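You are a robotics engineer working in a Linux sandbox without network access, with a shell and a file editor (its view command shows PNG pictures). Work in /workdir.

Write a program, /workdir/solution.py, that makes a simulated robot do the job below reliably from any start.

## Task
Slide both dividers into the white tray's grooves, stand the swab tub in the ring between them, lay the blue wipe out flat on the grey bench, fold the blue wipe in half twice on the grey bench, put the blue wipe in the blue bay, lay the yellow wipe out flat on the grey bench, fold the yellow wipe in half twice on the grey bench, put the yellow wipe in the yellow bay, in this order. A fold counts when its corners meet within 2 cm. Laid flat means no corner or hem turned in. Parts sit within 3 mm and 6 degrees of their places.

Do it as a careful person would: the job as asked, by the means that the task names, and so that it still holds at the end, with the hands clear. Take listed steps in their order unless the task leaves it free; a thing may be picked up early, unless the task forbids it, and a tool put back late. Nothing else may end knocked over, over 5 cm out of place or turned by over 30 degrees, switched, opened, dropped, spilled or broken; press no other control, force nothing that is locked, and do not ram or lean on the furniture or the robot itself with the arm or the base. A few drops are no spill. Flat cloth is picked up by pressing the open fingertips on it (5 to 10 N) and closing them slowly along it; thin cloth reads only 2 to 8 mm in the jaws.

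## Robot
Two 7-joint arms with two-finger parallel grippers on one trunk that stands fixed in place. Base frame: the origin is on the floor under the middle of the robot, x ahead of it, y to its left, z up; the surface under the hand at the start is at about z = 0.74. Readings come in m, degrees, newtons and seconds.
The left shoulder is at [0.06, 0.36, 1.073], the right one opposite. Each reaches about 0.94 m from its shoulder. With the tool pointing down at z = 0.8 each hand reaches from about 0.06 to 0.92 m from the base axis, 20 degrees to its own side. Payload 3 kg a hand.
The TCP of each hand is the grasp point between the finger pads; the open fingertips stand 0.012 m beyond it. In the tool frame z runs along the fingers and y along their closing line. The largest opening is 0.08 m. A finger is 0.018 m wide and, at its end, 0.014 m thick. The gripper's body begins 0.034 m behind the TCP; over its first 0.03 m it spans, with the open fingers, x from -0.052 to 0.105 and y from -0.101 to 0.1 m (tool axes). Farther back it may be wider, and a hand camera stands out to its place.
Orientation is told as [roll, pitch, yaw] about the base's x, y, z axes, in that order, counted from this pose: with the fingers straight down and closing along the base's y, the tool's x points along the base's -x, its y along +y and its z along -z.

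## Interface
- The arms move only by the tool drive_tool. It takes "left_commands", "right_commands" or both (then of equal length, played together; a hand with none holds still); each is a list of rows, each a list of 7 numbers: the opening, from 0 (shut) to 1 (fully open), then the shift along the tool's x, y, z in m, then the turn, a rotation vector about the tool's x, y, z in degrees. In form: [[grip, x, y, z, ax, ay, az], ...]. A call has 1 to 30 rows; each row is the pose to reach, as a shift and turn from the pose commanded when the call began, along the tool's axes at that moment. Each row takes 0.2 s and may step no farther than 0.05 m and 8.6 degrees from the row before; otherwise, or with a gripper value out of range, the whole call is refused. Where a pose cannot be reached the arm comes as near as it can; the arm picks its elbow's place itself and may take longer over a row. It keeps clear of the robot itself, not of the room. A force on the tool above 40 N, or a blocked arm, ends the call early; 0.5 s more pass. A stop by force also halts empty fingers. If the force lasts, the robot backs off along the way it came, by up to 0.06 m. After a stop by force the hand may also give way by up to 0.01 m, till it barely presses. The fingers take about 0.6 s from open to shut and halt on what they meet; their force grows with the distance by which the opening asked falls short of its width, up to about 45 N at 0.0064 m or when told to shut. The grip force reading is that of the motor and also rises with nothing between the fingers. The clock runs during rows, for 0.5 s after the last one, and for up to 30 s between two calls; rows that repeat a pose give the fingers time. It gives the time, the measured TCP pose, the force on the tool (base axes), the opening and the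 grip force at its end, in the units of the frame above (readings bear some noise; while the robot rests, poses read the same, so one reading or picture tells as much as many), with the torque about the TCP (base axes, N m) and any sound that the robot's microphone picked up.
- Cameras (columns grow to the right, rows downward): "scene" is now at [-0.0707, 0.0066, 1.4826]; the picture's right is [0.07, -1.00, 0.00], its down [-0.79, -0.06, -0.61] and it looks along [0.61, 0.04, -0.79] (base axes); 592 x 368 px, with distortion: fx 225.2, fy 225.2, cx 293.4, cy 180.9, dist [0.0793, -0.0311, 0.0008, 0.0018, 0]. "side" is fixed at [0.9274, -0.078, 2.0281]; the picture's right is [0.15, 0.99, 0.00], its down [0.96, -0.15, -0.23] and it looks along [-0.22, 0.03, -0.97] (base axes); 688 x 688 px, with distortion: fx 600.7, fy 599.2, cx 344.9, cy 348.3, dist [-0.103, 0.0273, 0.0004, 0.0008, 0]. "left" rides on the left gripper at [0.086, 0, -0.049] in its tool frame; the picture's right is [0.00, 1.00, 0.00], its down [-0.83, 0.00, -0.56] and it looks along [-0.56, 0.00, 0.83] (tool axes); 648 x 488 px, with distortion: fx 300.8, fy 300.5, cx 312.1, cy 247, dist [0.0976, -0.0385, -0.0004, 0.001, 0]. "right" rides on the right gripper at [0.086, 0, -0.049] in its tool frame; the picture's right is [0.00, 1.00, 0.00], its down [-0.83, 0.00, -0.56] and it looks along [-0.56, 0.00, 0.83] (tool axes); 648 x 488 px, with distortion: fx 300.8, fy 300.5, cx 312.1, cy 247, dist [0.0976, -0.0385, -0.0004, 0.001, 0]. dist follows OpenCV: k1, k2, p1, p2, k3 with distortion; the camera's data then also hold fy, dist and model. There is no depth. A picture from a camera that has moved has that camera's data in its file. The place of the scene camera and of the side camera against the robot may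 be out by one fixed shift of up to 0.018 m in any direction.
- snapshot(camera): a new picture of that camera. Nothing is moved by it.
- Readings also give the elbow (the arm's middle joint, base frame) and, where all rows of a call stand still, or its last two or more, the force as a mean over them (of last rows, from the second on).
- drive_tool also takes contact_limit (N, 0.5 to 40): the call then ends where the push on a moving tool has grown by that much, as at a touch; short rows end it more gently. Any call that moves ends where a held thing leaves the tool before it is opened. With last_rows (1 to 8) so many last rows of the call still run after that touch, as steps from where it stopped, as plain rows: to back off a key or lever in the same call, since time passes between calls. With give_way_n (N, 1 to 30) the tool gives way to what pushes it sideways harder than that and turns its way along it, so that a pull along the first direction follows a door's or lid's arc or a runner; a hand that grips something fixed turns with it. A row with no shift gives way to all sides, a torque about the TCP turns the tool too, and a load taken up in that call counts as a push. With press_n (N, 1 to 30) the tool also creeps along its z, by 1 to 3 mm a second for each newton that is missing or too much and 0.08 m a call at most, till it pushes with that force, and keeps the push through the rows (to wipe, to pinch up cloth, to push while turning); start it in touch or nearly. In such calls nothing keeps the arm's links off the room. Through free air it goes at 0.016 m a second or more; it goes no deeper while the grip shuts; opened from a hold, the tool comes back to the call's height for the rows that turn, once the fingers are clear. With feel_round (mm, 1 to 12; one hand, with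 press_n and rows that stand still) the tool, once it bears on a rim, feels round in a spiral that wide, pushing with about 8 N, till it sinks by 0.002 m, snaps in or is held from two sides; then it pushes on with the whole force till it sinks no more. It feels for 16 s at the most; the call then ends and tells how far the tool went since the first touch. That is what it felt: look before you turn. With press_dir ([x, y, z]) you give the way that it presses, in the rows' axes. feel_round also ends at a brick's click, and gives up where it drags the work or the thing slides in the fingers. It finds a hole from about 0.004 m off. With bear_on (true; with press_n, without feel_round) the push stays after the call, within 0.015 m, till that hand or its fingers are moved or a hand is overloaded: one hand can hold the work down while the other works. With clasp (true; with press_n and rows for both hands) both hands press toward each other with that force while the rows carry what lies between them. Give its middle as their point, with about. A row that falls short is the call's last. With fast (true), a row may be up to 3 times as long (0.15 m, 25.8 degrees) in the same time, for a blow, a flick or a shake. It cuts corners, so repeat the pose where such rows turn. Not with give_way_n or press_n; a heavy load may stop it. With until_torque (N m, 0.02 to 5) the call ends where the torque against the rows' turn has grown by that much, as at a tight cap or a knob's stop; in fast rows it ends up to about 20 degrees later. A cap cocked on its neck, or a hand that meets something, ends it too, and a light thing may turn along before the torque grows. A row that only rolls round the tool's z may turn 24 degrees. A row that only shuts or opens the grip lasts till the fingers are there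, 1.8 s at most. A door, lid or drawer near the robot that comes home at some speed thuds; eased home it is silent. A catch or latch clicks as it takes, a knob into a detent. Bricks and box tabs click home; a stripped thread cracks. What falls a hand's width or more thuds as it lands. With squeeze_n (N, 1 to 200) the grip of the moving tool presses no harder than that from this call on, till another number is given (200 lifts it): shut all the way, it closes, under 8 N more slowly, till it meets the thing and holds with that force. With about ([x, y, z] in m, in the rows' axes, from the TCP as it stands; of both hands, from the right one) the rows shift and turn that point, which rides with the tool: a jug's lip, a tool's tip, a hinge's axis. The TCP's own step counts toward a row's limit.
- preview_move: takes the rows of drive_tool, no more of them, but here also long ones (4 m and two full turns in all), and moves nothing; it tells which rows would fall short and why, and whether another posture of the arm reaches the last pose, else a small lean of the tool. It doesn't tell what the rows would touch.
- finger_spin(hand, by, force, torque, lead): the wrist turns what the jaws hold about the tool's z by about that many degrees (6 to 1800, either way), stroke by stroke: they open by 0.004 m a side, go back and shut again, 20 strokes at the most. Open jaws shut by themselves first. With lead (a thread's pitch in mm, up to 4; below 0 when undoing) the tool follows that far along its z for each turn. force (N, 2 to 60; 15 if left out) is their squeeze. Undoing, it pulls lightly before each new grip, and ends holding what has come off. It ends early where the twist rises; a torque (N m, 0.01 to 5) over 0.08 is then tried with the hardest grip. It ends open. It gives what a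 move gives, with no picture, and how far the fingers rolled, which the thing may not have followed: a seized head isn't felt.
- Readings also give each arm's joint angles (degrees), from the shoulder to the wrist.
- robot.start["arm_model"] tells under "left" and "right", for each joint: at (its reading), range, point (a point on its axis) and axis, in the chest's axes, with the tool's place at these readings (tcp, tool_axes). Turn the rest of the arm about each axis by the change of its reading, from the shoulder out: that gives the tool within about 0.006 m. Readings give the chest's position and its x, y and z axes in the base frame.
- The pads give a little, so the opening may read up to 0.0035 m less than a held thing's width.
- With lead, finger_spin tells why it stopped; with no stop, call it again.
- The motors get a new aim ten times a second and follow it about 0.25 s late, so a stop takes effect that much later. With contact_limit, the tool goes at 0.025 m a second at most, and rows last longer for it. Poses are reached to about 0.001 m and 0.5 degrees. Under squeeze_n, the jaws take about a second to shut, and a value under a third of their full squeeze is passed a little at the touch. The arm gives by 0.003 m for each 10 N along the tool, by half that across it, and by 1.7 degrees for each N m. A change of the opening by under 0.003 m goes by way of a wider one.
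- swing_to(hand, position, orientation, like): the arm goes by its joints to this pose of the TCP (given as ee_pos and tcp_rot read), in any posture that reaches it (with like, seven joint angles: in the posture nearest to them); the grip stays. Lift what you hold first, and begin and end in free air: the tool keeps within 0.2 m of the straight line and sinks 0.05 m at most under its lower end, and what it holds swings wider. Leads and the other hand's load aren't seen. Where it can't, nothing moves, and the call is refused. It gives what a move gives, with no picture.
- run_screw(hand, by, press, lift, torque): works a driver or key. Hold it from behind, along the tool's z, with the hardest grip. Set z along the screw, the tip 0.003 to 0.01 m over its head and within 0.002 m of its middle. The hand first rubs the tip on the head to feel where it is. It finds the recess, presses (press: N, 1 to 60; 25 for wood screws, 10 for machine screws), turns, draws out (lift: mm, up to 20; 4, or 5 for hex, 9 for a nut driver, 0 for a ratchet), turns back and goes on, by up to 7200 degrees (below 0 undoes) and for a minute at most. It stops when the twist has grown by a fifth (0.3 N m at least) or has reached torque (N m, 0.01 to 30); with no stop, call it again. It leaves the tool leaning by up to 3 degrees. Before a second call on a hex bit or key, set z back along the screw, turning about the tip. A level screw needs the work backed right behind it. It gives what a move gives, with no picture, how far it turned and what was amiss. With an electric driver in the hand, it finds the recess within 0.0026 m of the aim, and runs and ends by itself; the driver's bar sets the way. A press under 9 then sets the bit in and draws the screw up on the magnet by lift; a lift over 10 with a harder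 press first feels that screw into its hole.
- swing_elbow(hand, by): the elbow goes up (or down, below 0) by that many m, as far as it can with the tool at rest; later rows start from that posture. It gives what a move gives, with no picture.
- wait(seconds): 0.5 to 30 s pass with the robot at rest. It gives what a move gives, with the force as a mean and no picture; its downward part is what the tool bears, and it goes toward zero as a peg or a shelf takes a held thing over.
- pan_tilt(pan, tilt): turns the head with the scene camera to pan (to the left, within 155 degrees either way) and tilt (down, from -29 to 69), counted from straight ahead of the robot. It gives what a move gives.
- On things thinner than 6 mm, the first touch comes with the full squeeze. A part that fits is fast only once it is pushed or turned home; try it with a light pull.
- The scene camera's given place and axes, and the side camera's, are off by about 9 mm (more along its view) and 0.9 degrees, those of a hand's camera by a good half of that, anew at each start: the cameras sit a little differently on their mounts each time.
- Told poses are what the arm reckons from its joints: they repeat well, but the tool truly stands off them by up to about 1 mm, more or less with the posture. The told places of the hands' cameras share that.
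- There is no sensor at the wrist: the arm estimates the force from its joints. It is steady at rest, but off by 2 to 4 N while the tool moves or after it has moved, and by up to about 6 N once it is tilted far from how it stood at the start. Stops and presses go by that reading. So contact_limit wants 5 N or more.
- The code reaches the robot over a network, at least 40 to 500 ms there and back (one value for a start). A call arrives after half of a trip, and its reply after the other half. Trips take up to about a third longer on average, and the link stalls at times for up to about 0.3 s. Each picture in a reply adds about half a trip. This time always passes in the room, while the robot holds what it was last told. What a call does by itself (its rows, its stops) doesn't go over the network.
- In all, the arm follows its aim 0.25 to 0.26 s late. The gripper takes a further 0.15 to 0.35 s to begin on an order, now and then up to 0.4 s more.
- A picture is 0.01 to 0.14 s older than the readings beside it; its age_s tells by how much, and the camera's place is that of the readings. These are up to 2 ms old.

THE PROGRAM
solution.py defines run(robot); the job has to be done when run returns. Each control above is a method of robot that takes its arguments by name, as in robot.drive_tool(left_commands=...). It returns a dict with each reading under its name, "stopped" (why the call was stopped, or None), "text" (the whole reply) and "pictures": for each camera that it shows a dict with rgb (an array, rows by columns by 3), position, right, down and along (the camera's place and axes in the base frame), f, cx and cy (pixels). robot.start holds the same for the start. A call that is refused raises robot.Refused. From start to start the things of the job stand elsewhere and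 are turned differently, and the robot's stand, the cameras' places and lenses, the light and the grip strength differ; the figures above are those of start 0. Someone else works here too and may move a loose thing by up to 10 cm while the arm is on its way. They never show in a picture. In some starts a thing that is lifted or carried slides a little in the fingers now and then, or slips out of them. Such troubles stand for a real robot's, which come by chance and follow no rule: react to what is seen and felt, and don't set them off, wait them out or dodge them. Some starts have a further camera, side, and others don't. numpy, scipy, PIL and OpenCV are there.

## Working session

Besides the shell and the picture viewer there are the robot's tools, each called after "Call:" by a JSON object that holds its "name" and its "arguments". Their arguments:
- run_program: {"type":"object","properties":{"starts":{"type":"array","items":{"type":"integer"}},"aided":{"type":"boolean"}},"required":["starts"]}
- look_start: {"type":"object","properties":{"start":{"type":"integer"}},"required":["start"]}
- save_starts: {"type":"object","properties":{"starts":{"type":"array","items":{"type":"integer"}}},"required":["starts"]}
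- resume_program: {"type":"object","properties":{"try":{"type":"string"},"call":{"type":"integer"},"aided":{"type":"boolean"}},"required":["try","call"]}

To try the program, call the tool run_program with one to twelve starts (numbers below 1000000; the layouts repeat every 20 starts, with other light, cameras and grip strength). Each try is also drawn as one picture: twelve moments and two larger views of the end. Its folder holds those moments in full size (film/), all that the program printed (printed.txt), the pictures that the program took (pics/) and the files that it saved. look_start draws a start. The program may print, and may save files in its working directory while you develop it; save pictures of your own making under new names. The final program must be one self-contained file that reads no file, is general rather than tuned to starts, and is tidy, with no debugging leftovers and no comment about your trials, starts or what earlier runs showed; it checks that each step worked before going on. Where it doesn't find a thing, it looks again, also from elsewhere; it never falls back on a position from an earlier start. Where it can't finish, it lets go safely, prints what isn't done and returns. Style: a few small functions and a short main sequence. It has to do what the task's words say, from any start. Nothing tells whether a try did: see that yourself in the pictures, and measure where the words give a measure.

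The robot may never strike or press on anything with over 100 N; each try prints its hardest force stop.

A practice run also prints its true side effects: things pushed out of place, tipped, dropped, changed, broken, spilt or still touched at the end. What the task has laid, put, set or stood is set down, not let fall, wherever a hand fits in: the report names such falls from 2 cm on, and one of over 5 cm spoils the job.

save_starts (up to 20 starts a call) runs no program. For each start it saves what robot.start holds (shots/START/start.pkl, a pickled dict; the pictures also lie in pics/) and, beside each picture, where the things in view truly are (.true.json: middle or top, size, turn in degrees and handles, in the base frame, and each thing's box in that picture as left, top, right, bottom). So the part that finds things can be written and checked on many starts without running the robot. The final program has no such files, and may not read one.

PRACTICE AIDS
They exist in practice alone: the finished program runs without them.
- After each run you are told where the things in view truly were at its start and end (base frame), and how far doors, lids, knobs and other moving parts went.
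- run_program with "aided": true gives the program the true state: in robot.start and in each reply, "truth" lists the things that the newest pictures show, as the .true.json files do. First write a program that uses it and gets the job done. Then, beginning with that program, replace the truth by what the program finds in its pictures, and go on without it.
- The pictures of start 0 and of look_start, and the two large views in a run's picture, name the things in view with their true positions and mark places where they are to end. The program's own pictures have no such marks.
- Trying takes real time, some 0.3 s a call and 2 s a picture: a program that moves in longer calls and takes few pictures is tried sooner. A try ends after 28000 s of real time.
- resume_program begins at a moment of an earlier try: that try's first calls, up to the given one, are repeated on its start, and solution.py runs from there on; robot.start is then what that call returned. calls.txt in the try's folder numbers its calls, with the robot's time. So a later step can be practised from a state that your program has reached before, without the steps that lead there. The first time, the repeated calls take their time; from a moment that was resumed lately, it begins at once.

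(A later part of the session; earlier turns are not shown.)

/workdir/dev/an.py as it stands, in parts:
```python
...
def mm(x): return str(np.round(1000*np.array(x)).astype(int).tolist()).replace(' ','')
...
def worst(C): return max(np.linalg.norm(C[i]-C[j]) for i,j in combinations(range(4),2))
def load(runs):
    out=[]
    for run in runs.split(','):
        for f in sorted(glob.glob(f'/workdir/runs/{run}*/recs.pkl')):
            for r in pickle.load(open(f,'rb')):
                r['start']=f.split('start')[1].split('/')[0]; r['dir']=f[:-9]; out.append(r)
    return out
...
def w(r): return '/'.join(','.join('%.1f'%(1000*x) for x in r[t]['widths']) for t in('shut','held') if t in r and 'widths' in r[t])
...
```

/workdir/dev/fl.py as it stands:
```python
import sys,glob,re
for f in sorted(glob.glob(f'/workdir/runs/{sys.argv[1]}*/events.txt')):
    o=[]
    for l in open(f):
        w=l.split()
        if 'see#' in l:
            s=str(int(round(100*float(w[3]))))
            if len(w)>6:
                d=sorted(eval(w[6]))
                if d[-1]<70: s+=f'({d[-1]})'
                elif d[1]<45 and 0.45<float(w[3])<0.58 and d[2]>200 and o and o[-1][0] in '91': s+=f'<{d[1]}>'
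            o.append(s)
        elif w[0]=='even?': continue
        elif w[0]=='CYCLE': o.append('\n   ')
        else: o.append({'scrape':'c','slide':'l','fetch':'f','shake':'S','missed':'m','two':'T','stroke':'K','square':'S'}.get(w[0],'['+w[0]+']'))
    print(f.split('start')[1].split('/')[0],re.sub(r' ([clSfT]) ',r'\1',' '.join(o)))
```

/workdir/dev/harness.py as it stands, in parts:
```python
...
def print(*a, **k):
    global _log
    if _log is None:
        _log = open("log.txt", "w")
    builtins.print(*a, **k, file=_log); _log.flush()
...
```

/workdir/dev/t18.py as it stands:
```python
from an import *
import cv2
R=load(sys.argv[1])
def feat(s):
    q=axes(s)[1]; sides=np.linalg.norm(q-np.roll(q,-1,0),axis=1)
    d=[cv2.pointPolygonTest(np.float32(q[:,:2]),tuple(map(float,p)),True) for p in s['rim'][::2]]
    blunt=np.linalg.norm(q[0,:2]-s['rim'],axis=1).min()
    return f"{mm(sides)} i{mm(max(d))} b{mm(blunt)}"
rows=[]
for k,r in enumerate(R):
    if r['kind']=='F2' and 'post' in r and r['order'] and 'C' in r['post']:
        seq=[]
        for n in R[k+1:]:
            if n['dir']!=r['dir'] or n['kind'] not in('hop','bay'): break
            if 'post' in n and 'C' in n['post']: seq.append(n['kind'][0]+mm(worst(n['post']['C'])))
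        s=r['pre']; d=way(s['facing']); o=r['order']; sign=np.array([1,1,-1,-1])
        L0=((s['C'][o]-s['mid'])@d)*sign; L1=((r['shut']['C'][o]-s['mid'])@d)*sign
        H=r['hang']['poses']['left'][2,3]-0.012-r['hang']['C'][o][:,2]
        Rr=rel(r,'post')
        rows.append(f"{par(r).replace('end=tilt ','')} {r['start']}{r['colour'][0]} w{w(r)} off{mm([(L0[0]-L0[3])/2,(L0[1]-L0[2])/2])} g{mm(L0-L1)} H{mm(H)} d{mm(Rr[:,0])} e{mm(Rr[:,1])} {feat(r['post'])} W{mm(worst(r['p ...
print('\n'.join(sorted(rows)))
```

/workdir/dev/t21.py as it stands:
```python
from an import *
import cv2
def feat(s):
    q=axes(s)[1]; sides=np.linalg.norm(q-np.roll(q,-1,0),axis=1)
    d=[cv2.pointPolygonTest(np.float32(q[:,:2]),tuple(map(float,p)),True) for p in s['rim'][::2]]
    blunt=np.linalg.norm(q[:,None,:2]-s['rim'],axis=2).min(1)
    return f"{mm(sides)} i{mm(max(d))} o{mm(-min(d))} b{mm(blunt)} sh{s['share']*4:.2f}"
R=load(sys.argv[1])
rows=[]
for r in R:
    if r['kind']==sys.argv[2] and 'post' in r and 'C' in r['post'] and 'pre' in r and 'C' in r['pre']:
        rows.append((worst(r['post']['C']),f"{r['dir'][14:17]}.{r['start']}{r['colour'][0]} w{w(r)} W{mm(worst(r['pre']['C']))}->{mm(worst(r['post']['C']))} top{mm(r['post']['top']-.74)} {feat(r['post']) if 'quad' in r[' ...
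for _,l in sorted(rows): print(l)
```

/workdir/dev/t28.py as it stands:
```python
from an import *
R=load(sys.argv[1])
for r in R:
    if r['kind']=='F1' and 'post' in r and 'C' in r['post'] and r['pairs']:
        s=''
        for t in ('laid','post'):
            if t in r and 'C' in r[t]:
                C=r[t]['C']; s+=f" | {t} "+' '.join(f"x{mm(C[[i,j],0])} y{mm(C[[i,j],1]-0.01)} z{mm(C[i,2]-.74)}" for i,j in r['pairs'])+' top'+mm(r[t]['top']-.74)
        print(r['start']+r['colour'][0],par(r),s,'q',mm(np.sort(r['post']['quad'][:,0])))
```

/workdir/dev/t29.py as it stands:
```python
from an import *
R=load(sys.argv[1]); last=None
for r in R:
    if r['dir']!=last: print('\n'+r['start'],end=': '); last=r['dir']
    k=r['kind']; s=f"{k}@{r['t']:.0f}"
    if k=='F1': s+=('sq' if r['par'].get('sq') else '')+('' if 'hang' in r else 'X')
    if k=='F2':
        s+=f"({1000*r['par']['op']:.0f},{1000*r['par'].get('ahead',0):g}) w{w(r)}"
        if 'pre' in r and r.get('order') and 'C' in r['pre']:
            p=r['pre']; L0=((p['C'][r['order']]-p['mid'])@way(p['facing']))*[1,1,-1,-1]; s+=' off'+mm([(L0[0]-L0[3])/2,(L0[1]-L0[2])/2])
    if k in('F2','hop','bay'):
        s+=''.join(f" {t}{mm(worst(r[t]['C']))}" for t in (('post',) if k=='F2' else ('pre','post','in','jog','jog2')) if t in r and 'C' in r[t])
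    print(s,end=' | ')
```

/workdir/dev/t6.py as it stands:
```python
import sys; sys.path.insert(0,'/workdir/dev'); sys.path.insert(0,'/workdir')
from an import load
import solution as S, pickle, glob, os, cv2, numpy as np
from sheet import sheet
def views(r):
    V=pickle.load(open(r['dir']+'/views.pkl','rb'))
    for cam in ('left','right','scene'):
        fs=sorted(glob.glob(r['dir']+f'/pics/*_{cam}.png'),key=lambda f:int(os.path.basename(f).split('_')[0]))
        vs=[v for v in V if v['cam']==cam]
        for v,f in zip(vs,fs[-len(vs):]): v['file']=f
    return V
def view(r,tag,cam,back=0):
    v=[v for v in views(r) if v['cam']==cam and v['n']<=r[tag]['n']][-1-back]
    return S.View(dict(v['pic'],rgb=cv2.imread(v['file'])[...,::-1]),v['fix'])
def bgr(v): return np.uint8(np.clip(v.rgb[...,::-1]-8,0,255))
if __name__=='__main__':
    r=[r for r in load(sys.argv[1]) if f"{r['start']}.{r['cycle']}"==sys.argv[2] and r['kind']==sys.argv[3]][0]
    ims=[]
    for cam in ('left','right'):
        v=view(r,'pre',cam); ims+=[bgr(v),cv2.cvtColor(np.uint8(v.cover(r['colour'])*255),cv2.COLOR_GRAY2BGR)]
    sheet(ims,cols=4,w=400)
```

```bash
cd /workdir/dev; sed -i "s/('pre','post','in','jog','jog2')/('pre','post','o0','o4','o8','o12','o16','out','pat')/" t29.py; sed -i "s/    print(s,end=' | ')/    print(s+(' even' if r.get('even') else '')+(' good' if r.get('good') else ''),end=' | ')/; s/s+=f\"({1000\*r\['par'\]\['op'\]:.0f},{1000\*r\['par'\].get('ahead',0):g}) w/s+=f\" w/" t29.py; python3 t29.py 073; echo; python3 t28.py 073 | cut -c1-140;  python3 t18.py 073; python3 t21.py 073 bay; python3 fl.py 073 | cut -c1-330
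```

```text
140: two@168 | F1@253 | F2@305 w3.8,6.1 off[-1,4] post22 | bay@351 pre22 post16 o016 o415 o815 o1213 o1613 out14 pat16 good | two@481 | two@524 | 
141: F1@196 | F2@252 w4.2,3.5 off[-2,0] post12 | bay@301 pre12 post9 o07 o47 o86 o127 o166 out7 pat7 even good | two@431 | two@472 | two@527 | 
145: F1@232 | F2@290 w8.6,4.9 off[0,-4] post11 | bay@352 pre11 post16 o018 o425 o825 o1224 o1623 out15 pat12 even good | two@490 | two@548 | two@597 | 
149: F1@194 | F2@253 w3.9,3.9 off[1,-2] post11 | bay@298 pre11 post11 o012 o413 o817 o1217 o1616 out9 pat9 good | two@425 | two@485 | two@527 | 
152: F1@105 | F2@158 w4.4,4.4 off[0,1] post11 | bay@202 pre11 post12 o013 o415 o816 o1216 o1616 out12 pat11 even good | F1@381 | F2@441 w4.4,4.0 off[0,-3] post17 | bay@485 pre17 post12 o015 o417 o819 o1219 o1618 out14 pat13 good | 
153: F1@195 | two@244 | F1@316 | F2@371 w4.1,4.6 off[0,4] post28 | bay@424 pre28 post27 o028 o426 o821 o1222 o1622 out23 pat26 | two@548 | two@587 | two@636 | two@665 | 
154: F1@94 | F2@141 w5.6,5.3 off[-1,-2] post12 | bay@185 pre12 post14 o015 o417 o816 o1217 o1617 out12 pat11 even good | F1@347 | F2@411 w5.3,3.8 off[0,1] post54 | bay@453 pre54 post33 o032 o427 o827 o1233 o1633 out34 pat37 | two@573 | 
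155: F1@150 | F2@207 w3.9,3.9 off[1,1] post29 | bay@254 pre29 post23 o023 o423 o819 o1215 o1612 out24 pat26 | F1@461 | F2@533 w4.2,4.2 off[3,0] post31 | bay@584 pre31 post29 o027 o421 o816 o1212 o169 out25 pat30 | 
156: F1@169 | F2@219 w0.0,0.0 off[0,-3] | F2@245 w9.5,4.0 off[0,-3] post21 | bay@294 pre21 post19 o017 o414 o811 o129 o166 out16 pat18 good | two@410 | two@462 | two@500 | two@555 | 
157: F1@165 | F2@214 w4.2,4.9 off[0,1] post17 | bay@258 pre17 post15 o016 o414 o813 o1213 o1613 out15 pat16 | two@382 | two@446 | two@493 | two@528 | two@589 | two@635 | 
158: F1@77 | F2@126 w3.6,2.9 off[-1,-2] post20 | bay@174 pre20 post22 o023 o423 o821 o1224 o1625 out20 pat20 | two@283 | F1@357 | F2@413 w5.3,3.8 off[1,0] post8 | bay@459 pre8 post13 o015 o421 o829 o1231 o1630 out16 pat12 even good | 
159: F1@100 | F2@151 w4.2,3.5 off[1,0] post10 | bay@198 pre10 post13 o015 o418 o823 o1232 o1634 out17 pat13 even good | two@321 | F1@468 | F2@524 w3.8,3.4 off[-2,2] post26 | bay@574 pre26 post24 o023 o424 o825 o1233 o1640 out25 pat22 good | 
140b op=30  | post x[296,296] y[-119,-124] z8 x[299,297] y[128,122] z4 top9 q [293,294,415,415]
141b op=30  | post x[297,297] y[-124,-126] z6 x[296,296] y[122,121] z5 top9 q [295,296,417,417]
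145b op=30  | post x[298,297] y[-126,-120] z3 x[296,296] y[122,125] z3 top12 q [294,297,416,417]
149y op=30  | post x[297,299] y[-126,-122] z7 x[294,294] y[122,123] z7 top11 q [293,296,415,417]
152y op=30  | post x[293,297] y[-122,-122] z8 x[295,294] y[124,122] z6 top10 q [291,293,412,416]
152b op=30  | post x[295,293] y[-125,-122] z5 x[296,295] y[122,125] z6 top9 q [292,292,416,416]
153b op=30  | post x[301,323] y[-120,-132] z1 x[297,296] y[126,112] z2 top14 q [295,299,417,425]
153b op=30  | post x[295,294] y[-121,-123] z3 x[298,296] y[128,123] z2 top8 q [292,295,415,417]
154y op=30  | post x[295,297] y[-121,-120] z8 x[298,297] y[124,125] z7 top9 q [291,294,412,417]
154b op=30  | post x[294,296] y[-122,-123] z5 x[301,297] y[123,124] z5 top10 q [290,295,413,416]
155y op=30  | post x[295,296] y[-122,-121] z6 x[299,297] y[123,124] z6 top9 q [292,297,415,418]
155b op=30  | post x[295,295] y[-122,-120] z4 x[298,298] y[123,126] z4 top10 q [291,295,414,418]
156y op=30  | post x[295,296] y[-122,-118] z5 x[297,299] y[125,127] z4 top9 q [295,298,416,420]
157y op=30  | post x[296,298] y[-124,-122] z6 x[297,297] y[123,121] z5 top8 q [295,295,415,418]
158y op=30  | post x[299,299] y[-122,-121] z11 x[296,295] y[122,122] z5 top11 q [292,296,416,416]
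158b op=30  | post x[295,296] y[-122,-120] z4 x[299,298] y[124,125] z7 top10 q [294,295,416,417]
159y op=30  | post x[294,296] y[-122,-120] z5 x[299,298] y[125,125] z5 top7 q [293,298,415,420]
159b op=30  | post x[298,294] y[-118,-123] z18 x[298,296] y[127,123] z2 top18 q [292,296,415,418]
op=70 140b w3.8,6.1 off[-1,4] g[38,27,37,40] H[93,108,93,92] d[5,19,1] e[-7,-12,-1] [131,111,124,137] i9 b12 W22 b16
op=70 141b w4.2,3.5 off[-2,0] g[27,26,26,28] H[96,103,104,99] d[-1,4,5] e[4,3,-2] [127,126,124,126] i2 b2 W12 b9
op=70 145b w8.6,4.9 off[0,-4] g[21,21,20,21] H[102,103,112,101] d[3,2,10] e[2,0,-4] [125,123,123,127] i4 b6 W11 b16
op=70 149y w3.9,3.9 off[1,-2] g[26,26,27,26] H[97,95,106,92] d[4,1,9] e[-1,-4,-1] [124,120,125,126] i5 b3 W11 b11
op=70 152b w4.4,4.0 off[0,-3] g[37,37,27,28] H[88,92,107,99] d[-5,-5,8] e[8,7,-1] [133,124,123,128] i9 b12 W17 b12
op=70 152y w4.4,4.4 off[0,1] g[27,26,22,23] H[101,105,105,100] d[2,5,3] e[1,-5,-2] [126,124,124,127] i3 b4 W11 b12
op=70 153b w4.1,4.6 off[0,4] g[31,27,35,38] H[98,108,91,90] d[10,21,1] e[-12,-19,-2] [135,123,123,136] i10 b16 W28 b27
op=70 154b w5.3,3.8 off[0,1] g[22,20,37,39] H[103,116,86,76] d[30,43,9] e[-17,-32,1] [145,123,124,144] i16 b25 W54 b33
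op=70 154y w5.6,5.3 off[-1,-2] g[24,24,26,26] H[97,102,105,97] d[0,4,5] e[1,-3,-1] [125,125,124,127] i3 b3 W12 b14
op=70 155b w4.2,4.2 off[3,0] g[26,24,12,20] H[99,100,123,99] d[2,4,25] e[3,-2,-17] [128,122,123,146] i16 b20 W31 b29
op=70 155y w3.9,3.9 off[1,1] g[24,20,26,27] H[102,116,99,95] d[7,22,2] e[0,-19,1] [127,123,124,141] i14 b17 W29 b23
op=70 156y w9.5,4.0 off[0,-3] g[21,22,20,21] H[98,98,112,98] d[1,1,14] e[5,2,-10] [129,124,124,133] i10 b12 W21 b19
op=70 157y w4.2,4.9 off[0,1] g[37,30,23,24] H[88,103,105,99] d[-9,3,4] e[6,-6,-1] [130,110,124,128] i8 b10 W17 b15
op=70 158b w5.3,3.8 off[1,0] g[24,23,26,29] H[100,103,104,97] d[3,6,5] e[2,-4,-3] [125,124,124,128] i3 b4 W8 b13
op=70 158y w3.6,2.9 off[-1,-2] g[24,25,26,28] H[97,102,103,96] d[8,9,13] e[-12,-16,-1] [134,123,123,129] i8 b3 W20 b22
op=70 159b w3.8,3.4 off[-2,2] g[23,19,34,34] H[99,116,97,98] d[2,17,-1] e[-8,-14,1] [130,122,123,136] i10 b13 W26 b24
op=70 159y w4.2,3.5 off[1,0] g[27,26,33,34] H[100,104,101,95] d[6,7,3] e[-3,-7,1] [125,122,124,127] i2 b3 W10 b13
073.141b w5.4 W12->9 top16 [122,127,132,124] i8 o3 b[1,2,11,3] sh1.07
073.149y w5.2 W11->11 top22 [125,126,127,125] i5 o3 b[2,3,7,5] sh1.07
073.152b w5.9 W17->12 top21 [122,137,122,136] i6 o2 b[1,3,7,3] sh1.12
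073.152y w6.1 W11->12 top30 [123,122,127,123] i2 o4 b[3,3,3,2] sh1.04
073.159y w5.9 W10->13 top17 [126,120,126,124] i2 o2 b[2,2,4,1] sh1.04
073.158b w5.5 W8->13 top18 [120,127,124,120] i6 o2 b[0,1,8,2] sh1.02
073.154y w5.9 W12->14 top22 [124,129,128,122] i8 o3 b[2,1,10,2] sh1.06
073.157y w7.2 W17->15 top30 [137,147,120,124] i16 o4 b[3,19,3,5] sh1.14
073.145b w4.7 W11->16 top22 [126,123,125,117] i5 o5 b[0,7,2,2] sh1.02
073.140b w5.8 W22->16 top27 [132,113,129,132] i7 o3 b[5,3,1,2] sh1.07
073.156y w6.3 W21->19 top21 [127,131,129,124] i7 o4 b[8,2,10,4] sh1.10
073.158y w4.8 W20->22 top19 [133,129,125,143] i16 o3 b[1,18,1,14] sh1.15
073.155y w4.9 W29->23 top20 [135,123,126,133] i8 o2 b[10,10,1,3] sh1.11
073.159b w6.9 W26->24 top23 [140,128,119,121] i13 o5 b[7,16,4,0] sh1.08
073.153b w6.2 W28->27 top20 [135,139,124,125] i12 o4 b[13,4,14,1] sh1.13
073.155b w4.8 W31->29 top20 [124,125,124,135] i10 o3 b[12,9,9,2] sh1.08
073.154b w4.6 W54->33 top22 [134,126,128,129] i9 o3 b[12,1,6,2] sh1.12
140 
    30f42c44T65c90c98 50<9>l50 26(22) [back] 
    16(30)T19(17) T
141 
    32f65c91c97S100 51<5>l50 27(12) [back] 
    15(19)T15(19)T14(30) T
145 
    36f40c62c73c95S96 50<6>l50 26(11) [back] 
    13(53)T21T27 T
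149 
    38f79c86c99 50<7>l51 26(11) [back] 
    19(18)T40c40T31T73c89c96 c
152 
    39f78c85c99S100 50<8>l51 26(11) 
    36f53c74c92c101S102 52<6>l52 27(17) [back] 
   
153 
    34f66c95c99S101 52<25> 52 
    52T93c100S101 51<5>l51 28(28) [back] 
    27 mT28 mT28 mT28 T
154 
    38f39f77c86c99 50<7>l51 27(12) 
    33f52c74c91c100S101 51<6>l51 29(54) [back] 
    19(51) T
155 
    47f47f46f84c91c99S99 51<5>l51 27(29) 
    34f41f41c55c98l98S99 51<4>l51 28(31) [back] 
   
156 
    38f79c86c99 51<6>l51 m 51 27(21) [back] 
    24(18)T27T34T44c45T93 c
157 
    36f87c99 50<6>l50 25(17) [back] 
    23(16)T32c33T39 mT38T49c53T43 T
158 
    42f82c86c100 50<10>l51 27(20) 
    31f41c46T85c98S100 51<6>l51 26(8) [back] 
   
159 
    37f82c88c100S101 51<5>l51 26(10) 
    31f45c47T68c95c98c99c99c99 K 101 51<18>l51 27(26)
```

```bash
cd /workdir/dev; for r in 061 054 053 050; do echo "== $r"; python3 fl.py $r | grep -E "[23][0-9]\([0-9]+\) ?m?T" | sed -E 's/.*\[BAD3\] ([23][0-9]\([0-9]+\) ?m?T)/\1/' | cut -c1-170; done; cd ..; ls runs/073_start141/pics | tail -12; grep "see#" runs/073_start141/events.txt | tail -4;  grep "see#" runs/073_start153/events.txt | tail -4; cat dev/flp.py
```

```text
== 061
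27(36)T30T37c44c43
28(33) T
    46f99l98S100 51<5>l51 26(18) 25(17) 25(17) [back] 24(21) mT25(31)T25(25)T37c43T41T42T54c70c97 49<6>l50 26(21) 26(19) 26(19)
    23(19)T26(51)T27T27T27T32T47c50T52T50T60c64T63c98c98c97S99c99S99c97S99 50<14>l50 27(28) 26(23) 26(23)
24(22) mT25(35)T38c41T41T60c73c96 50<11>l50 27(21) 25(17) 25(17) 
    20(19)T33c34T29T36T31T40c75c77T82c96c96S97 50<9>l50 27(35) 26(27) 26(18) 26(18) [BAD3]
27(41)T56c87c98c98 K 100S100
27(39)T36c40T39T35T50c89 c
28(41)T37c38T64c88c99S100 51<6>l51 27(22) 27(22) 
== 054
== 053
== 050
    25(26) mT25(25) mT25(26)T39c44 T
    29(27)T32T47c84c97 50<7>l50 26(15) 23(10)
    23(18)T27T26T38c40 T
    26(26) mT26(25)T38c38T42T41 mT42T66c88c93c97l95
263_left.json
263_left.png
273_side.json
273_side.png
286_left.json
286_left.png
302_side.json
302_side.png
312_left.json
312_left.png
325_side.json
325_side.png
  see#37 t301 share 0.27 true 0.26 [11,9,5,6,6,12] 0.752
  see#48 t431 share 0.15 true 0.15 [19,6,10,8,17,14] 0.774
  see#50 t472 share 0.15 true 0.15 [19,6,8,7,15,13] 0.771
  see#52 t527 share 0.14 true 0.15 [27,6,14,19,30,16] 0.771
  see#59 t548 share 0.27 true 0.27 [68,10,40,102,77,41] 0.768
  see#61 t587 share 0.28 true 0.28 [56,17,48,102,71,50] 0.77
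  see#63 t636 share 0.28 true 0.28 [50,13,55,96,57,51] 0.765
  see#65 t665 share 0.28 true 0.28 [48,17,55,96,57,50] 0.764
from t6 import *
import re
ims=[]
for spec in sys.argv[2:]:
    st,a,b=spec.split(':'); d=glob.glob(f'/workdir/runs/{sys.argv[1]}_start{st}')[0]
    V=views(dict(dir=d)); L=[l for l in open(d+'/events.txt') if 'even?' not in l]
    seen=[(int(re.search(r'#(\d+)',l)[1]),l.split()[3],' '.join(L[i+1].split()[:2]) if i+1<len(L) else '') for i,l in enumerate(L) if 'see#' in l]
    for k,share,act in seen[int(a):int(b) if b else None]:
        v=V[k]; vw=S.View(dict(v['pic'],rgb=cv2.imread(v['file'])[...,::-1]),v['fix'])
        g=np.indices((300,300))*0.00115
        P=np.dstack([0.575-g[0],0.185-g[1],np.full((300,300),0.745)])
        im=cv2.remap(bgr(vw),np.float32(vw.pixels(P)),None,cv2.INTER_CUBIC)
        im=np.uint8(np.clip(im*(190/np.percentile(im,97)),0,255))
        cv2.putText(im,f"{st} {share} {act}",(4,16),0,0.55,(255,255,255),1); ims.append(im)
import os
sheet(ims,cols=int(os.environ.get("C",10)),w=int(os.environ.get("W",196)))
```

```bash
cd /workdir/dev; python3 fl.py 061 | cut -c1-300; C=8 W=220 python3 flp.py 073 141:7:11 153:11:15 157:6:14 149:7:15
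```

```text
160 
    30f42c45T61c97c98S100 51<7>l51 29(38) [BAD3] 28(38)T31T30T26T26T34c40T44T39T46c54c72c96c97c96 K 98S98S98 50<18>l50 28(36) [BAD3] 27(36)T30T37c44c43
161 
    33f67c96c99S102 52<5>l52 27(9) 27(9) 
    39f80c86c101S101 51<7>l51 26(12) 26(12) [back] 
    22(15)T32(68)c32(69)T32T36T35T26T29T55c76c80c98S99 51<11>l51 28(33) [BAD3] 28(33) T
162 
    37f49c57c84c97c99 50<5>l50 m 50 26(8) 26(8) 
    46f99l98S100 51<5>l51 26(18) 25(17) 25(17) [back] 24(21) mT25(31)T25(25)T37c43T41T42T54c70c97 49<6>l50 26(21) 26(19) 26(19)
163 
    32f65c96c98S101 51<3>l51 26(7) 26(7) 
    43f84c90c100S100 51<3>l51 27(21) 26(18) 26(14) 26(14) [back] 
    23(19)T26(51)T27T27T27T32T47c50T52T50T60c64T63c98c98c97S99c99S99c97S99 50<14>l50 27(28) 26(23) 26(23)
164 
    35f52c56 mT56 mT57T39T34T28 mT30T41c65c79c92c95c98c95 K 25T20T12c13c15c17c20T11c13c15c18T12c13c14c16c17T3(67)c9(67)c11(67)c12(67)c13(67)c15(67)T7c7c15T8c9c11c13c14
165 
    35f41c61c82c89c90c91c96S99 51<8>l51 27(21) 24(24) 24(23) 24(22) [BAD3] 24(22) mT25(35)T38c41T41T60c73c96 50<11>l50 27(21) 25(17) 25(17) 
    40f79c95c99S100 50<4>l50 27(25) 26(20) 26(17) 26(17)
166 
    36f38c74c100S101 52<4>l51 27(17) 26(16) 26(16) 
    39f79c87c100S101 51<6>l51 25(11) 25(11) [back] 
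    20(19)T33c34T29T36T31T40c75c77T82c96c96S97 50<9>l50 27(35) 26(27) 26(18) 26(18) [BAD3]
167 
    37f38c46c55c64c69c74c92c100S101 51<5>l51 27(21) 26(8) 26(8) 
    41f80c87c101S101 51<8>l51 26(14) 26(14) [back] 
    20(28)T37c42T33T54c84c90c88c96l95c97S99S100 50<15>l51 27(41) [BAD3] 27(41)T56c87c98c98 K 100S100
168 
    36f65c100S101 51<5>l51 27(18) 26(16) 26(16) 
    42f82c87c101S101 51<7>l51 26(12) 26(12) [back] 
    24T24T24T36c73c98S98 49<5>l49 26(14) 26(14)
169 
    32f32c33T50c74c92c97c97S98S99 50<19>l50 27(23) 26(20) 26(20) 
    39f78c90c99S99 50<8>l51 25(12) 25(12) [back] 
    17(13)T49c81c97 50<6>l50 27(18) 26(17) 26(17)
170 
    33f42c55c72c98 51<4>l51 27(22) 27(18) 26(17) 26(17) 
    42f80c93c99 51<5>l51 26(7) 26(7) [back] 
    23(11) mT26(17)T36c53c61c62T39T53c91c97c98 50<5>l50 27(39) [BAD3] 27(39)T36c40T39T35T50c89 c
171 
    31f45c69c99S101 51<4>l51 27(41) [BAD3] 28(41)T37c38T64c88c99S100 51<6>l51 27(22) 27(22) 
    35f80c99S100 51<9>l51 [unreached] 51 26(6) 26(6)
```

View /workdir/v/a.png

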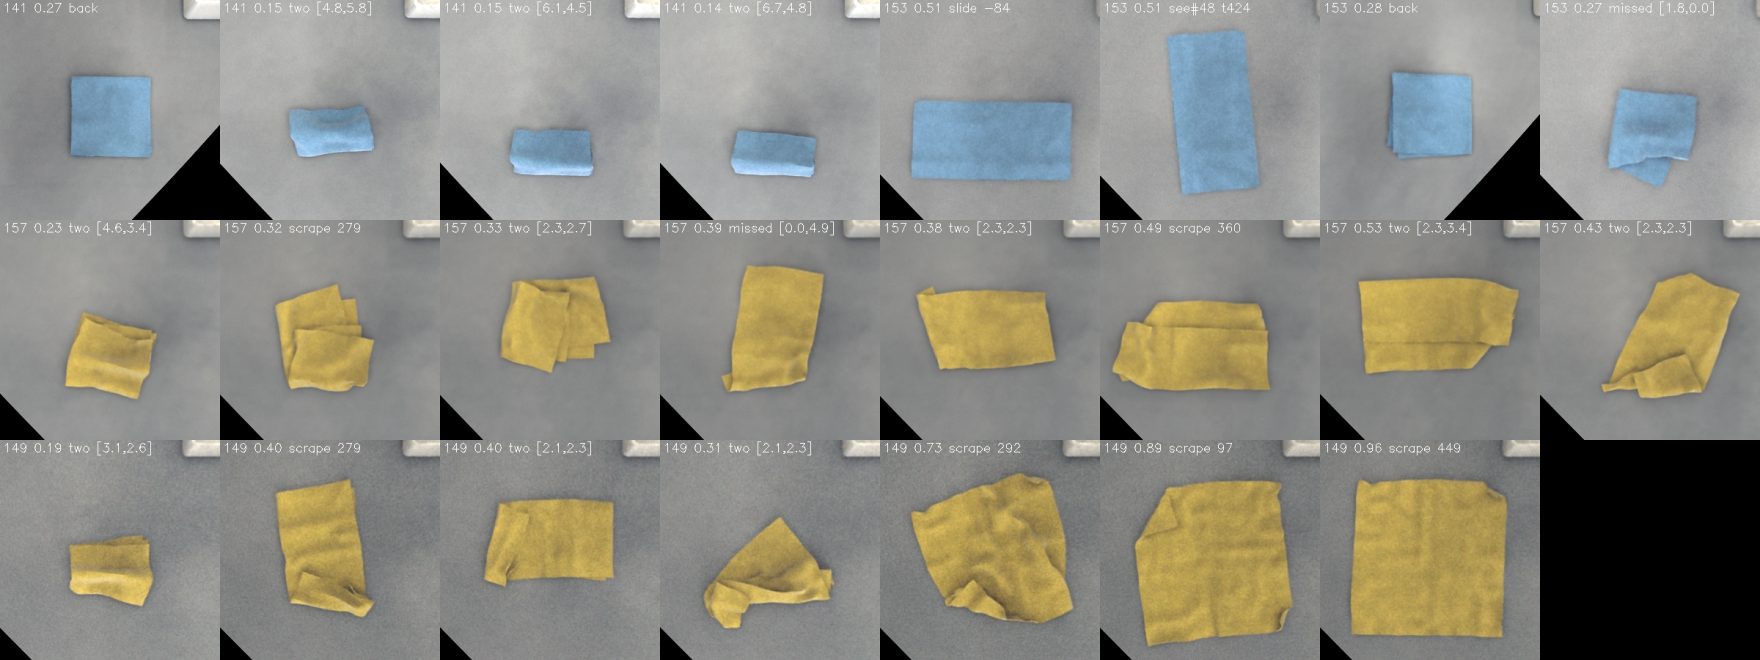

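```bash
cd /workdir/dev; cat > t32.py <<'E'
from an import *
import re
rows=[]
for run in sys.argv[1].split(','):
  for d in sorted(glob.glob(f'/workdir/runs/{run}_*')):
    try: R=[r for r in pickle.load(open(d+'/recs.pkl','rb')) if r['kind']=='two']
    except Exception: continue
    L=[l for l in open(d+'/events.txt') if 'see#' in l or l.startswith('two')]
    idx=[i for i,l in enumerate(L) if l.startswith('two')]
    for r,i in zip(R,idx):
        if i+1>=len(L) or 'see#' not in L[i+1] or 'C' not in r['pre']: continue
        p=r['pre']; h=p['holds']; out=np.degrees(np.arctan2(*(h[1]-h[0])[1::-1]))-90
        dc=[np.linalg.norm(p['C'][:,:2]-x[:2],axis=1).min() for x in h]
        import cv2
        box=sorted(cv2.minAreaRect(p['rim'])[1])
        rows.append((p['share'],f"{run}.{d[-3:]} {p['share']:.2f}->{L[i+1].split()[3]} W{mm(worst(p['C']))} box{mm(box)} out{out%360:.0f} span{mm(np.linalg.norm(h[0]-h[1]))} dc{mm(dc)} w{w(r)}"))
for _,l in sorted(rows): print(l)
E
python3 t32.py 061,072,073 | awk '{split($2,a,"->"); if (a[1]>=0.22 && a[1]<=0.53) print}' | grep -v "061.164"
```

```text
061.161 0.22->0.32 W15 box[107,134] out186 span91 dc[120,73] w3.9,6.2
073.157 0.23->0.32 W16 box[118,128] out173 span86 dc[124,68] w4.6,3.4
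061.163 0.23->0.26 W19 box[115,128] out170 span88 dc[123,69] w4.9,2.0
061.170 0.23->0.26 W11 box[113,128] out177 span89 dc[131,83] w0.0,2.0
061.168 0.24->0.36 W168 box[137,155] out341 span100 dc[24,34] w2.4,2.4
073.156 0.24->0.27 W18 box[116,132] out174 span89 dc[132,71] w6.1,3.8
061.168 0.24->0.24 W120 box[140,144] out173 span94 dc[113,37] w4.6,2.7
061.162 0.24->0.25 W21 box[126,133] out176 span93 dc[127,65] w0.0,10.3
061.165 0.24->0.25 W22 box[123,135] out4 span90 dc[141,79] w1.9,0.0
061.168 0.24->0.24 W164 box[144,151] out192 span93 dc[92,25] w8.9,4.3
061.162 0.25->0.37 W25 box[123,134] out171 span86 dc[129,85] w1.8,3.9
061.165 0.25->0.38 W35 box[124,132] out258 span89 dc[81,121] w2.5,3.1
061.162 0.25->0.25 W31 box[125,139] out175 span88 dc[129,76] w5.7,10.3
061.160 0.26->0.26 W192 box[114,195] out37 span84 dc[16,53] w2.8,2.4
061.163 0.26->0.27 W51 box[131,141] out185 span88 dc[113,70] w4.1,3.8
061.170 0.26->0.36 W17 box[125,130] out186 span90 dc[136,84] w1.7,2.0
061.161 0.26->0.29 W185 box[146,187] out82 span95 dc[63,34] w2.8,3.1
061.160 0.26->0.34 W167 box[128,193] out186 span91 dc[43,27] w2.8,3.2
061.163 0.27->0.27 W79 box[140,143] out110 span84 dc[63,121] w2.9,2.3
073.153 0.27->0.28 W102 box[129,149] out83 span94 dc[83,61] w1.8,0.0
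061.170 0.27->0.36 W39 box[129,143] out93 span94 dc[93,21] w3.7,2.0
073.156 0.27->0.34 W78 box[135,148] out186 span99 dc[116,57] w3.2,3.8
061.163 0.27->0.27 W74 box[139,141] out179 span91 dc[55,121] w2.6,2.3
061.163 0.27->0.32 W70 box[138,145] out94 span87 dc[21,73] w4.1,1.7
061.160 0.27->0.30 W36 box[131,142] out92 span95 dc[102,23] w2.1,4.6
061.167 0.27->0.56 W41 box[132,146] out94 span95 dc[103,27] w2.2,2.2
061.171 0.28->0.37 W41 box[139,141] out359 span94 dc[129,86] w2.3,2.9
073.153 0.28->0.28 W96 box[136,153] out7 span88 dc[30,99] w2.1,0.0
073.153 0.28->0.28 W102 box[134,152] out274 span91 dc[28,100] w1.8,1.6
061.160 0.28->0.31 W38 box[129,149] out92 span97 dc[104,27] w4.6,2.8
072.188 0.28->0.58 W39 box[134,146] out86 span94 dc[104,25] w2.3,2.2
061.161 0.29->0.55 W255 box[181,193] out102 span98 dc[34,57] w2.5,4.5
061.166 0.29->0.36 W151 box[125,182] out287 span110 dc[27,27] w2.1,5.1
061.160 0.30->0.37 W173 box[130,163] out186 span100 dc[11,50] w2.4,2.4
061.160 0.30->0.26 W215 box[117,204] out356 span100 dc[60,41] w2.4,2.4
073.149 0.31->0.73 W186 box[150,185] out308 span100 dc[34,34] w2.1,2.3
061.160 0.31->0.30 W232 box[128,209] out182 span105 dc[2,82] w2.8,2.1
061.166 0.31->0.40 W132 box[167,184] out55 span96 dc[14,38] w2.5,2.5
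061.161 0.32->0.36 W71 box[126,159] out12 span117 dc[67,30] w2.5,2.0
061.163 0.32->0.47 W189 box[134,186] out205 span94 dc[80,20] w2.9,2.9
061.161 0.32->0.32 W69 box[127,158] out179 span112 dc[95,115] w5.0,3.6
073.157 0.33->0.39 W106 box[145,171] out81 span92 dc[125,60] w2.3,2.7
061.169 0.33->0.50 W200 box[160,190] out220 span100 dc[34,50] w2.2,2.5
061.167 0.33->0.54 W217 box[189,195] out68 span100 dc[28,28] w1.9,2.2
061.166 0.34->0.29 W94 box[141,175] out103 span92 dc[108,44] w4.0,2.3
073.156 0.34->0.44 W121 box[149,169] out13 span87 dc[11,98] w3.4,4.8
061.161 0.35->0.26 W200 box[144,209] out68 span100 dc[34,21] w9.0,2.5
061.170 0.35->0.50 W253 box[142,222] out257 span111 dc[56,31] w2.0,2.0
061.166 0.36->0.31 W120 box[135,178] out346 span131 dc[37,1] w1.5,2.5
061.161 0.36->0.35 W198 box[152,209] out192 span85 dc[36,38] w4.5,3.4
061.171 0.38->0.64 W105 box[159,184] out3 span109 dc[36,55] w2.3,2.6
073.157 0.38->0.49 W179 box[128,217] out184 span142 dc[55,69] w2.3,2.3
061.160 0.39->0.46 W162 box[161,186] out194 span100 dc[21,44] w2.4,3.5
073.157 0.39->0.38 W181 box[128,209] out81 span127 dc[17,37] w0.0,4.9
061.170 0.39->0.35 W197 box[163,206] out348 span97 dc[69,38] w2.4,6.1
061.170 0.39->0.53 W244 box[111,257] out11 span211 dc[64,17] w2.4,2.0
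073.149 0.40->0.31 W172 box[133,206] out0 span140 dc[94,100] w2.1,2.3
061.160 0.40->0.44 W217 box[168,208] out260 span100 dc[55,15] w2.1,1.8
061.170 0.40->0.39 W212 box[149,213] out155 span101 dc[34,66] w2.0,4.8
061.165 0.41->0.41 W223 box[163,221] out345 span99 dc[86,142] w2.2,2.2
061.162 0.41->0.42 W200 box[168,198] out358 span91 dc[48,45] w2.3,2.3
061.165 0.41->0.60 W232 box[142,230] out344 span100 dc[55,36] w1.9,2.2
061.167 0.42->0.33 W233 box[171,229] out108 span100 dc[54,35] w1.6,1.6
072.186 0.42->0.77 W210 box[125,208] out92 span169 dc[32,30] w2.2,1.9
072.190 0.42->0.54 W205 box[130,216] out277 span131 dc[102,81] w2.3,2.3
061.162 0.42->0.54 W238 box[142,236] out238 span88 dc[72,30] w3.9,2.3
072.180 0.43->0.43 W231 box[121,237] out188 span183 dc[31,33] w4.0,2.5
061.162 0.43->0.41 W221 box[155,214] out90 span167 dc[32,16] w3.0,1.8
072.180 0.43->0.52 W241 box[119,240] out1 span172 dc[91,71] w2.2,2.4
072.190 0.43->0.78 W220 box[130,217] out94 span178 dc[32,30] w2.3,2.3
072.180 0.43->0.43 W222 box[130,220] out94 span169 dc[33,31] w3.5,1.7
072.183 0.44->0.80 W220 box[132,219] out94 span180 dc[33,31] w2.3,1.1
061.160 0.44->0.39 W247 box[185,232] out352 span94 dc[98,33] w1.8,3.2
073.140 0.44->0.65 W268 box[174,235] out130 span104 dc[37,105] w2.2,2.0
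072.180 0.45->0.72 W263 box[179,232] out137 span108 dc[35,101] w1.6,1.6
061.160 0.45->0.61 W270 box[176,235] out137 span112 dc[36,100] w2.1,2.4
073.156 0.45->0.93 W213 box[127,223] out180 span165 dc[27,38] w1.9,2.1
073.158 0.46->0.85 W220 box[200,203] out221 span100 dc[32,48] w2.2,2.2
073.159 0.47->0.68 W242 box[176,235] out137 span120 dc[37,98] w2.2,1.5
072.189 0.47->0.87 W248 box[133,244] out98 span205 dc[34,30] w2.2,2.2
061.163 0.50->0.60 W228 box[135,237] out188 span195 dc[69,50] w2.6,3.2
072.185 0.50->0.88 W251 box[125,251] out96 span192 dc[42,31] w2.1,2.2
061.163 0.50->0.52 W233 box[133,255] out176 span194 dc[72,75] w2.3,2.3
061.163 0.52->0.50 W252 box[139,250] out174 span141 dc[73,95] w2.9,2.0
073.153 0.52->0.93 W259 box[130,257] out181 span204 dc[28,31] w2.3,2.3
073.157 0.53->0.43 W231 box[145,249] out94 span106 dc[81,33] w2.3,3.4
```

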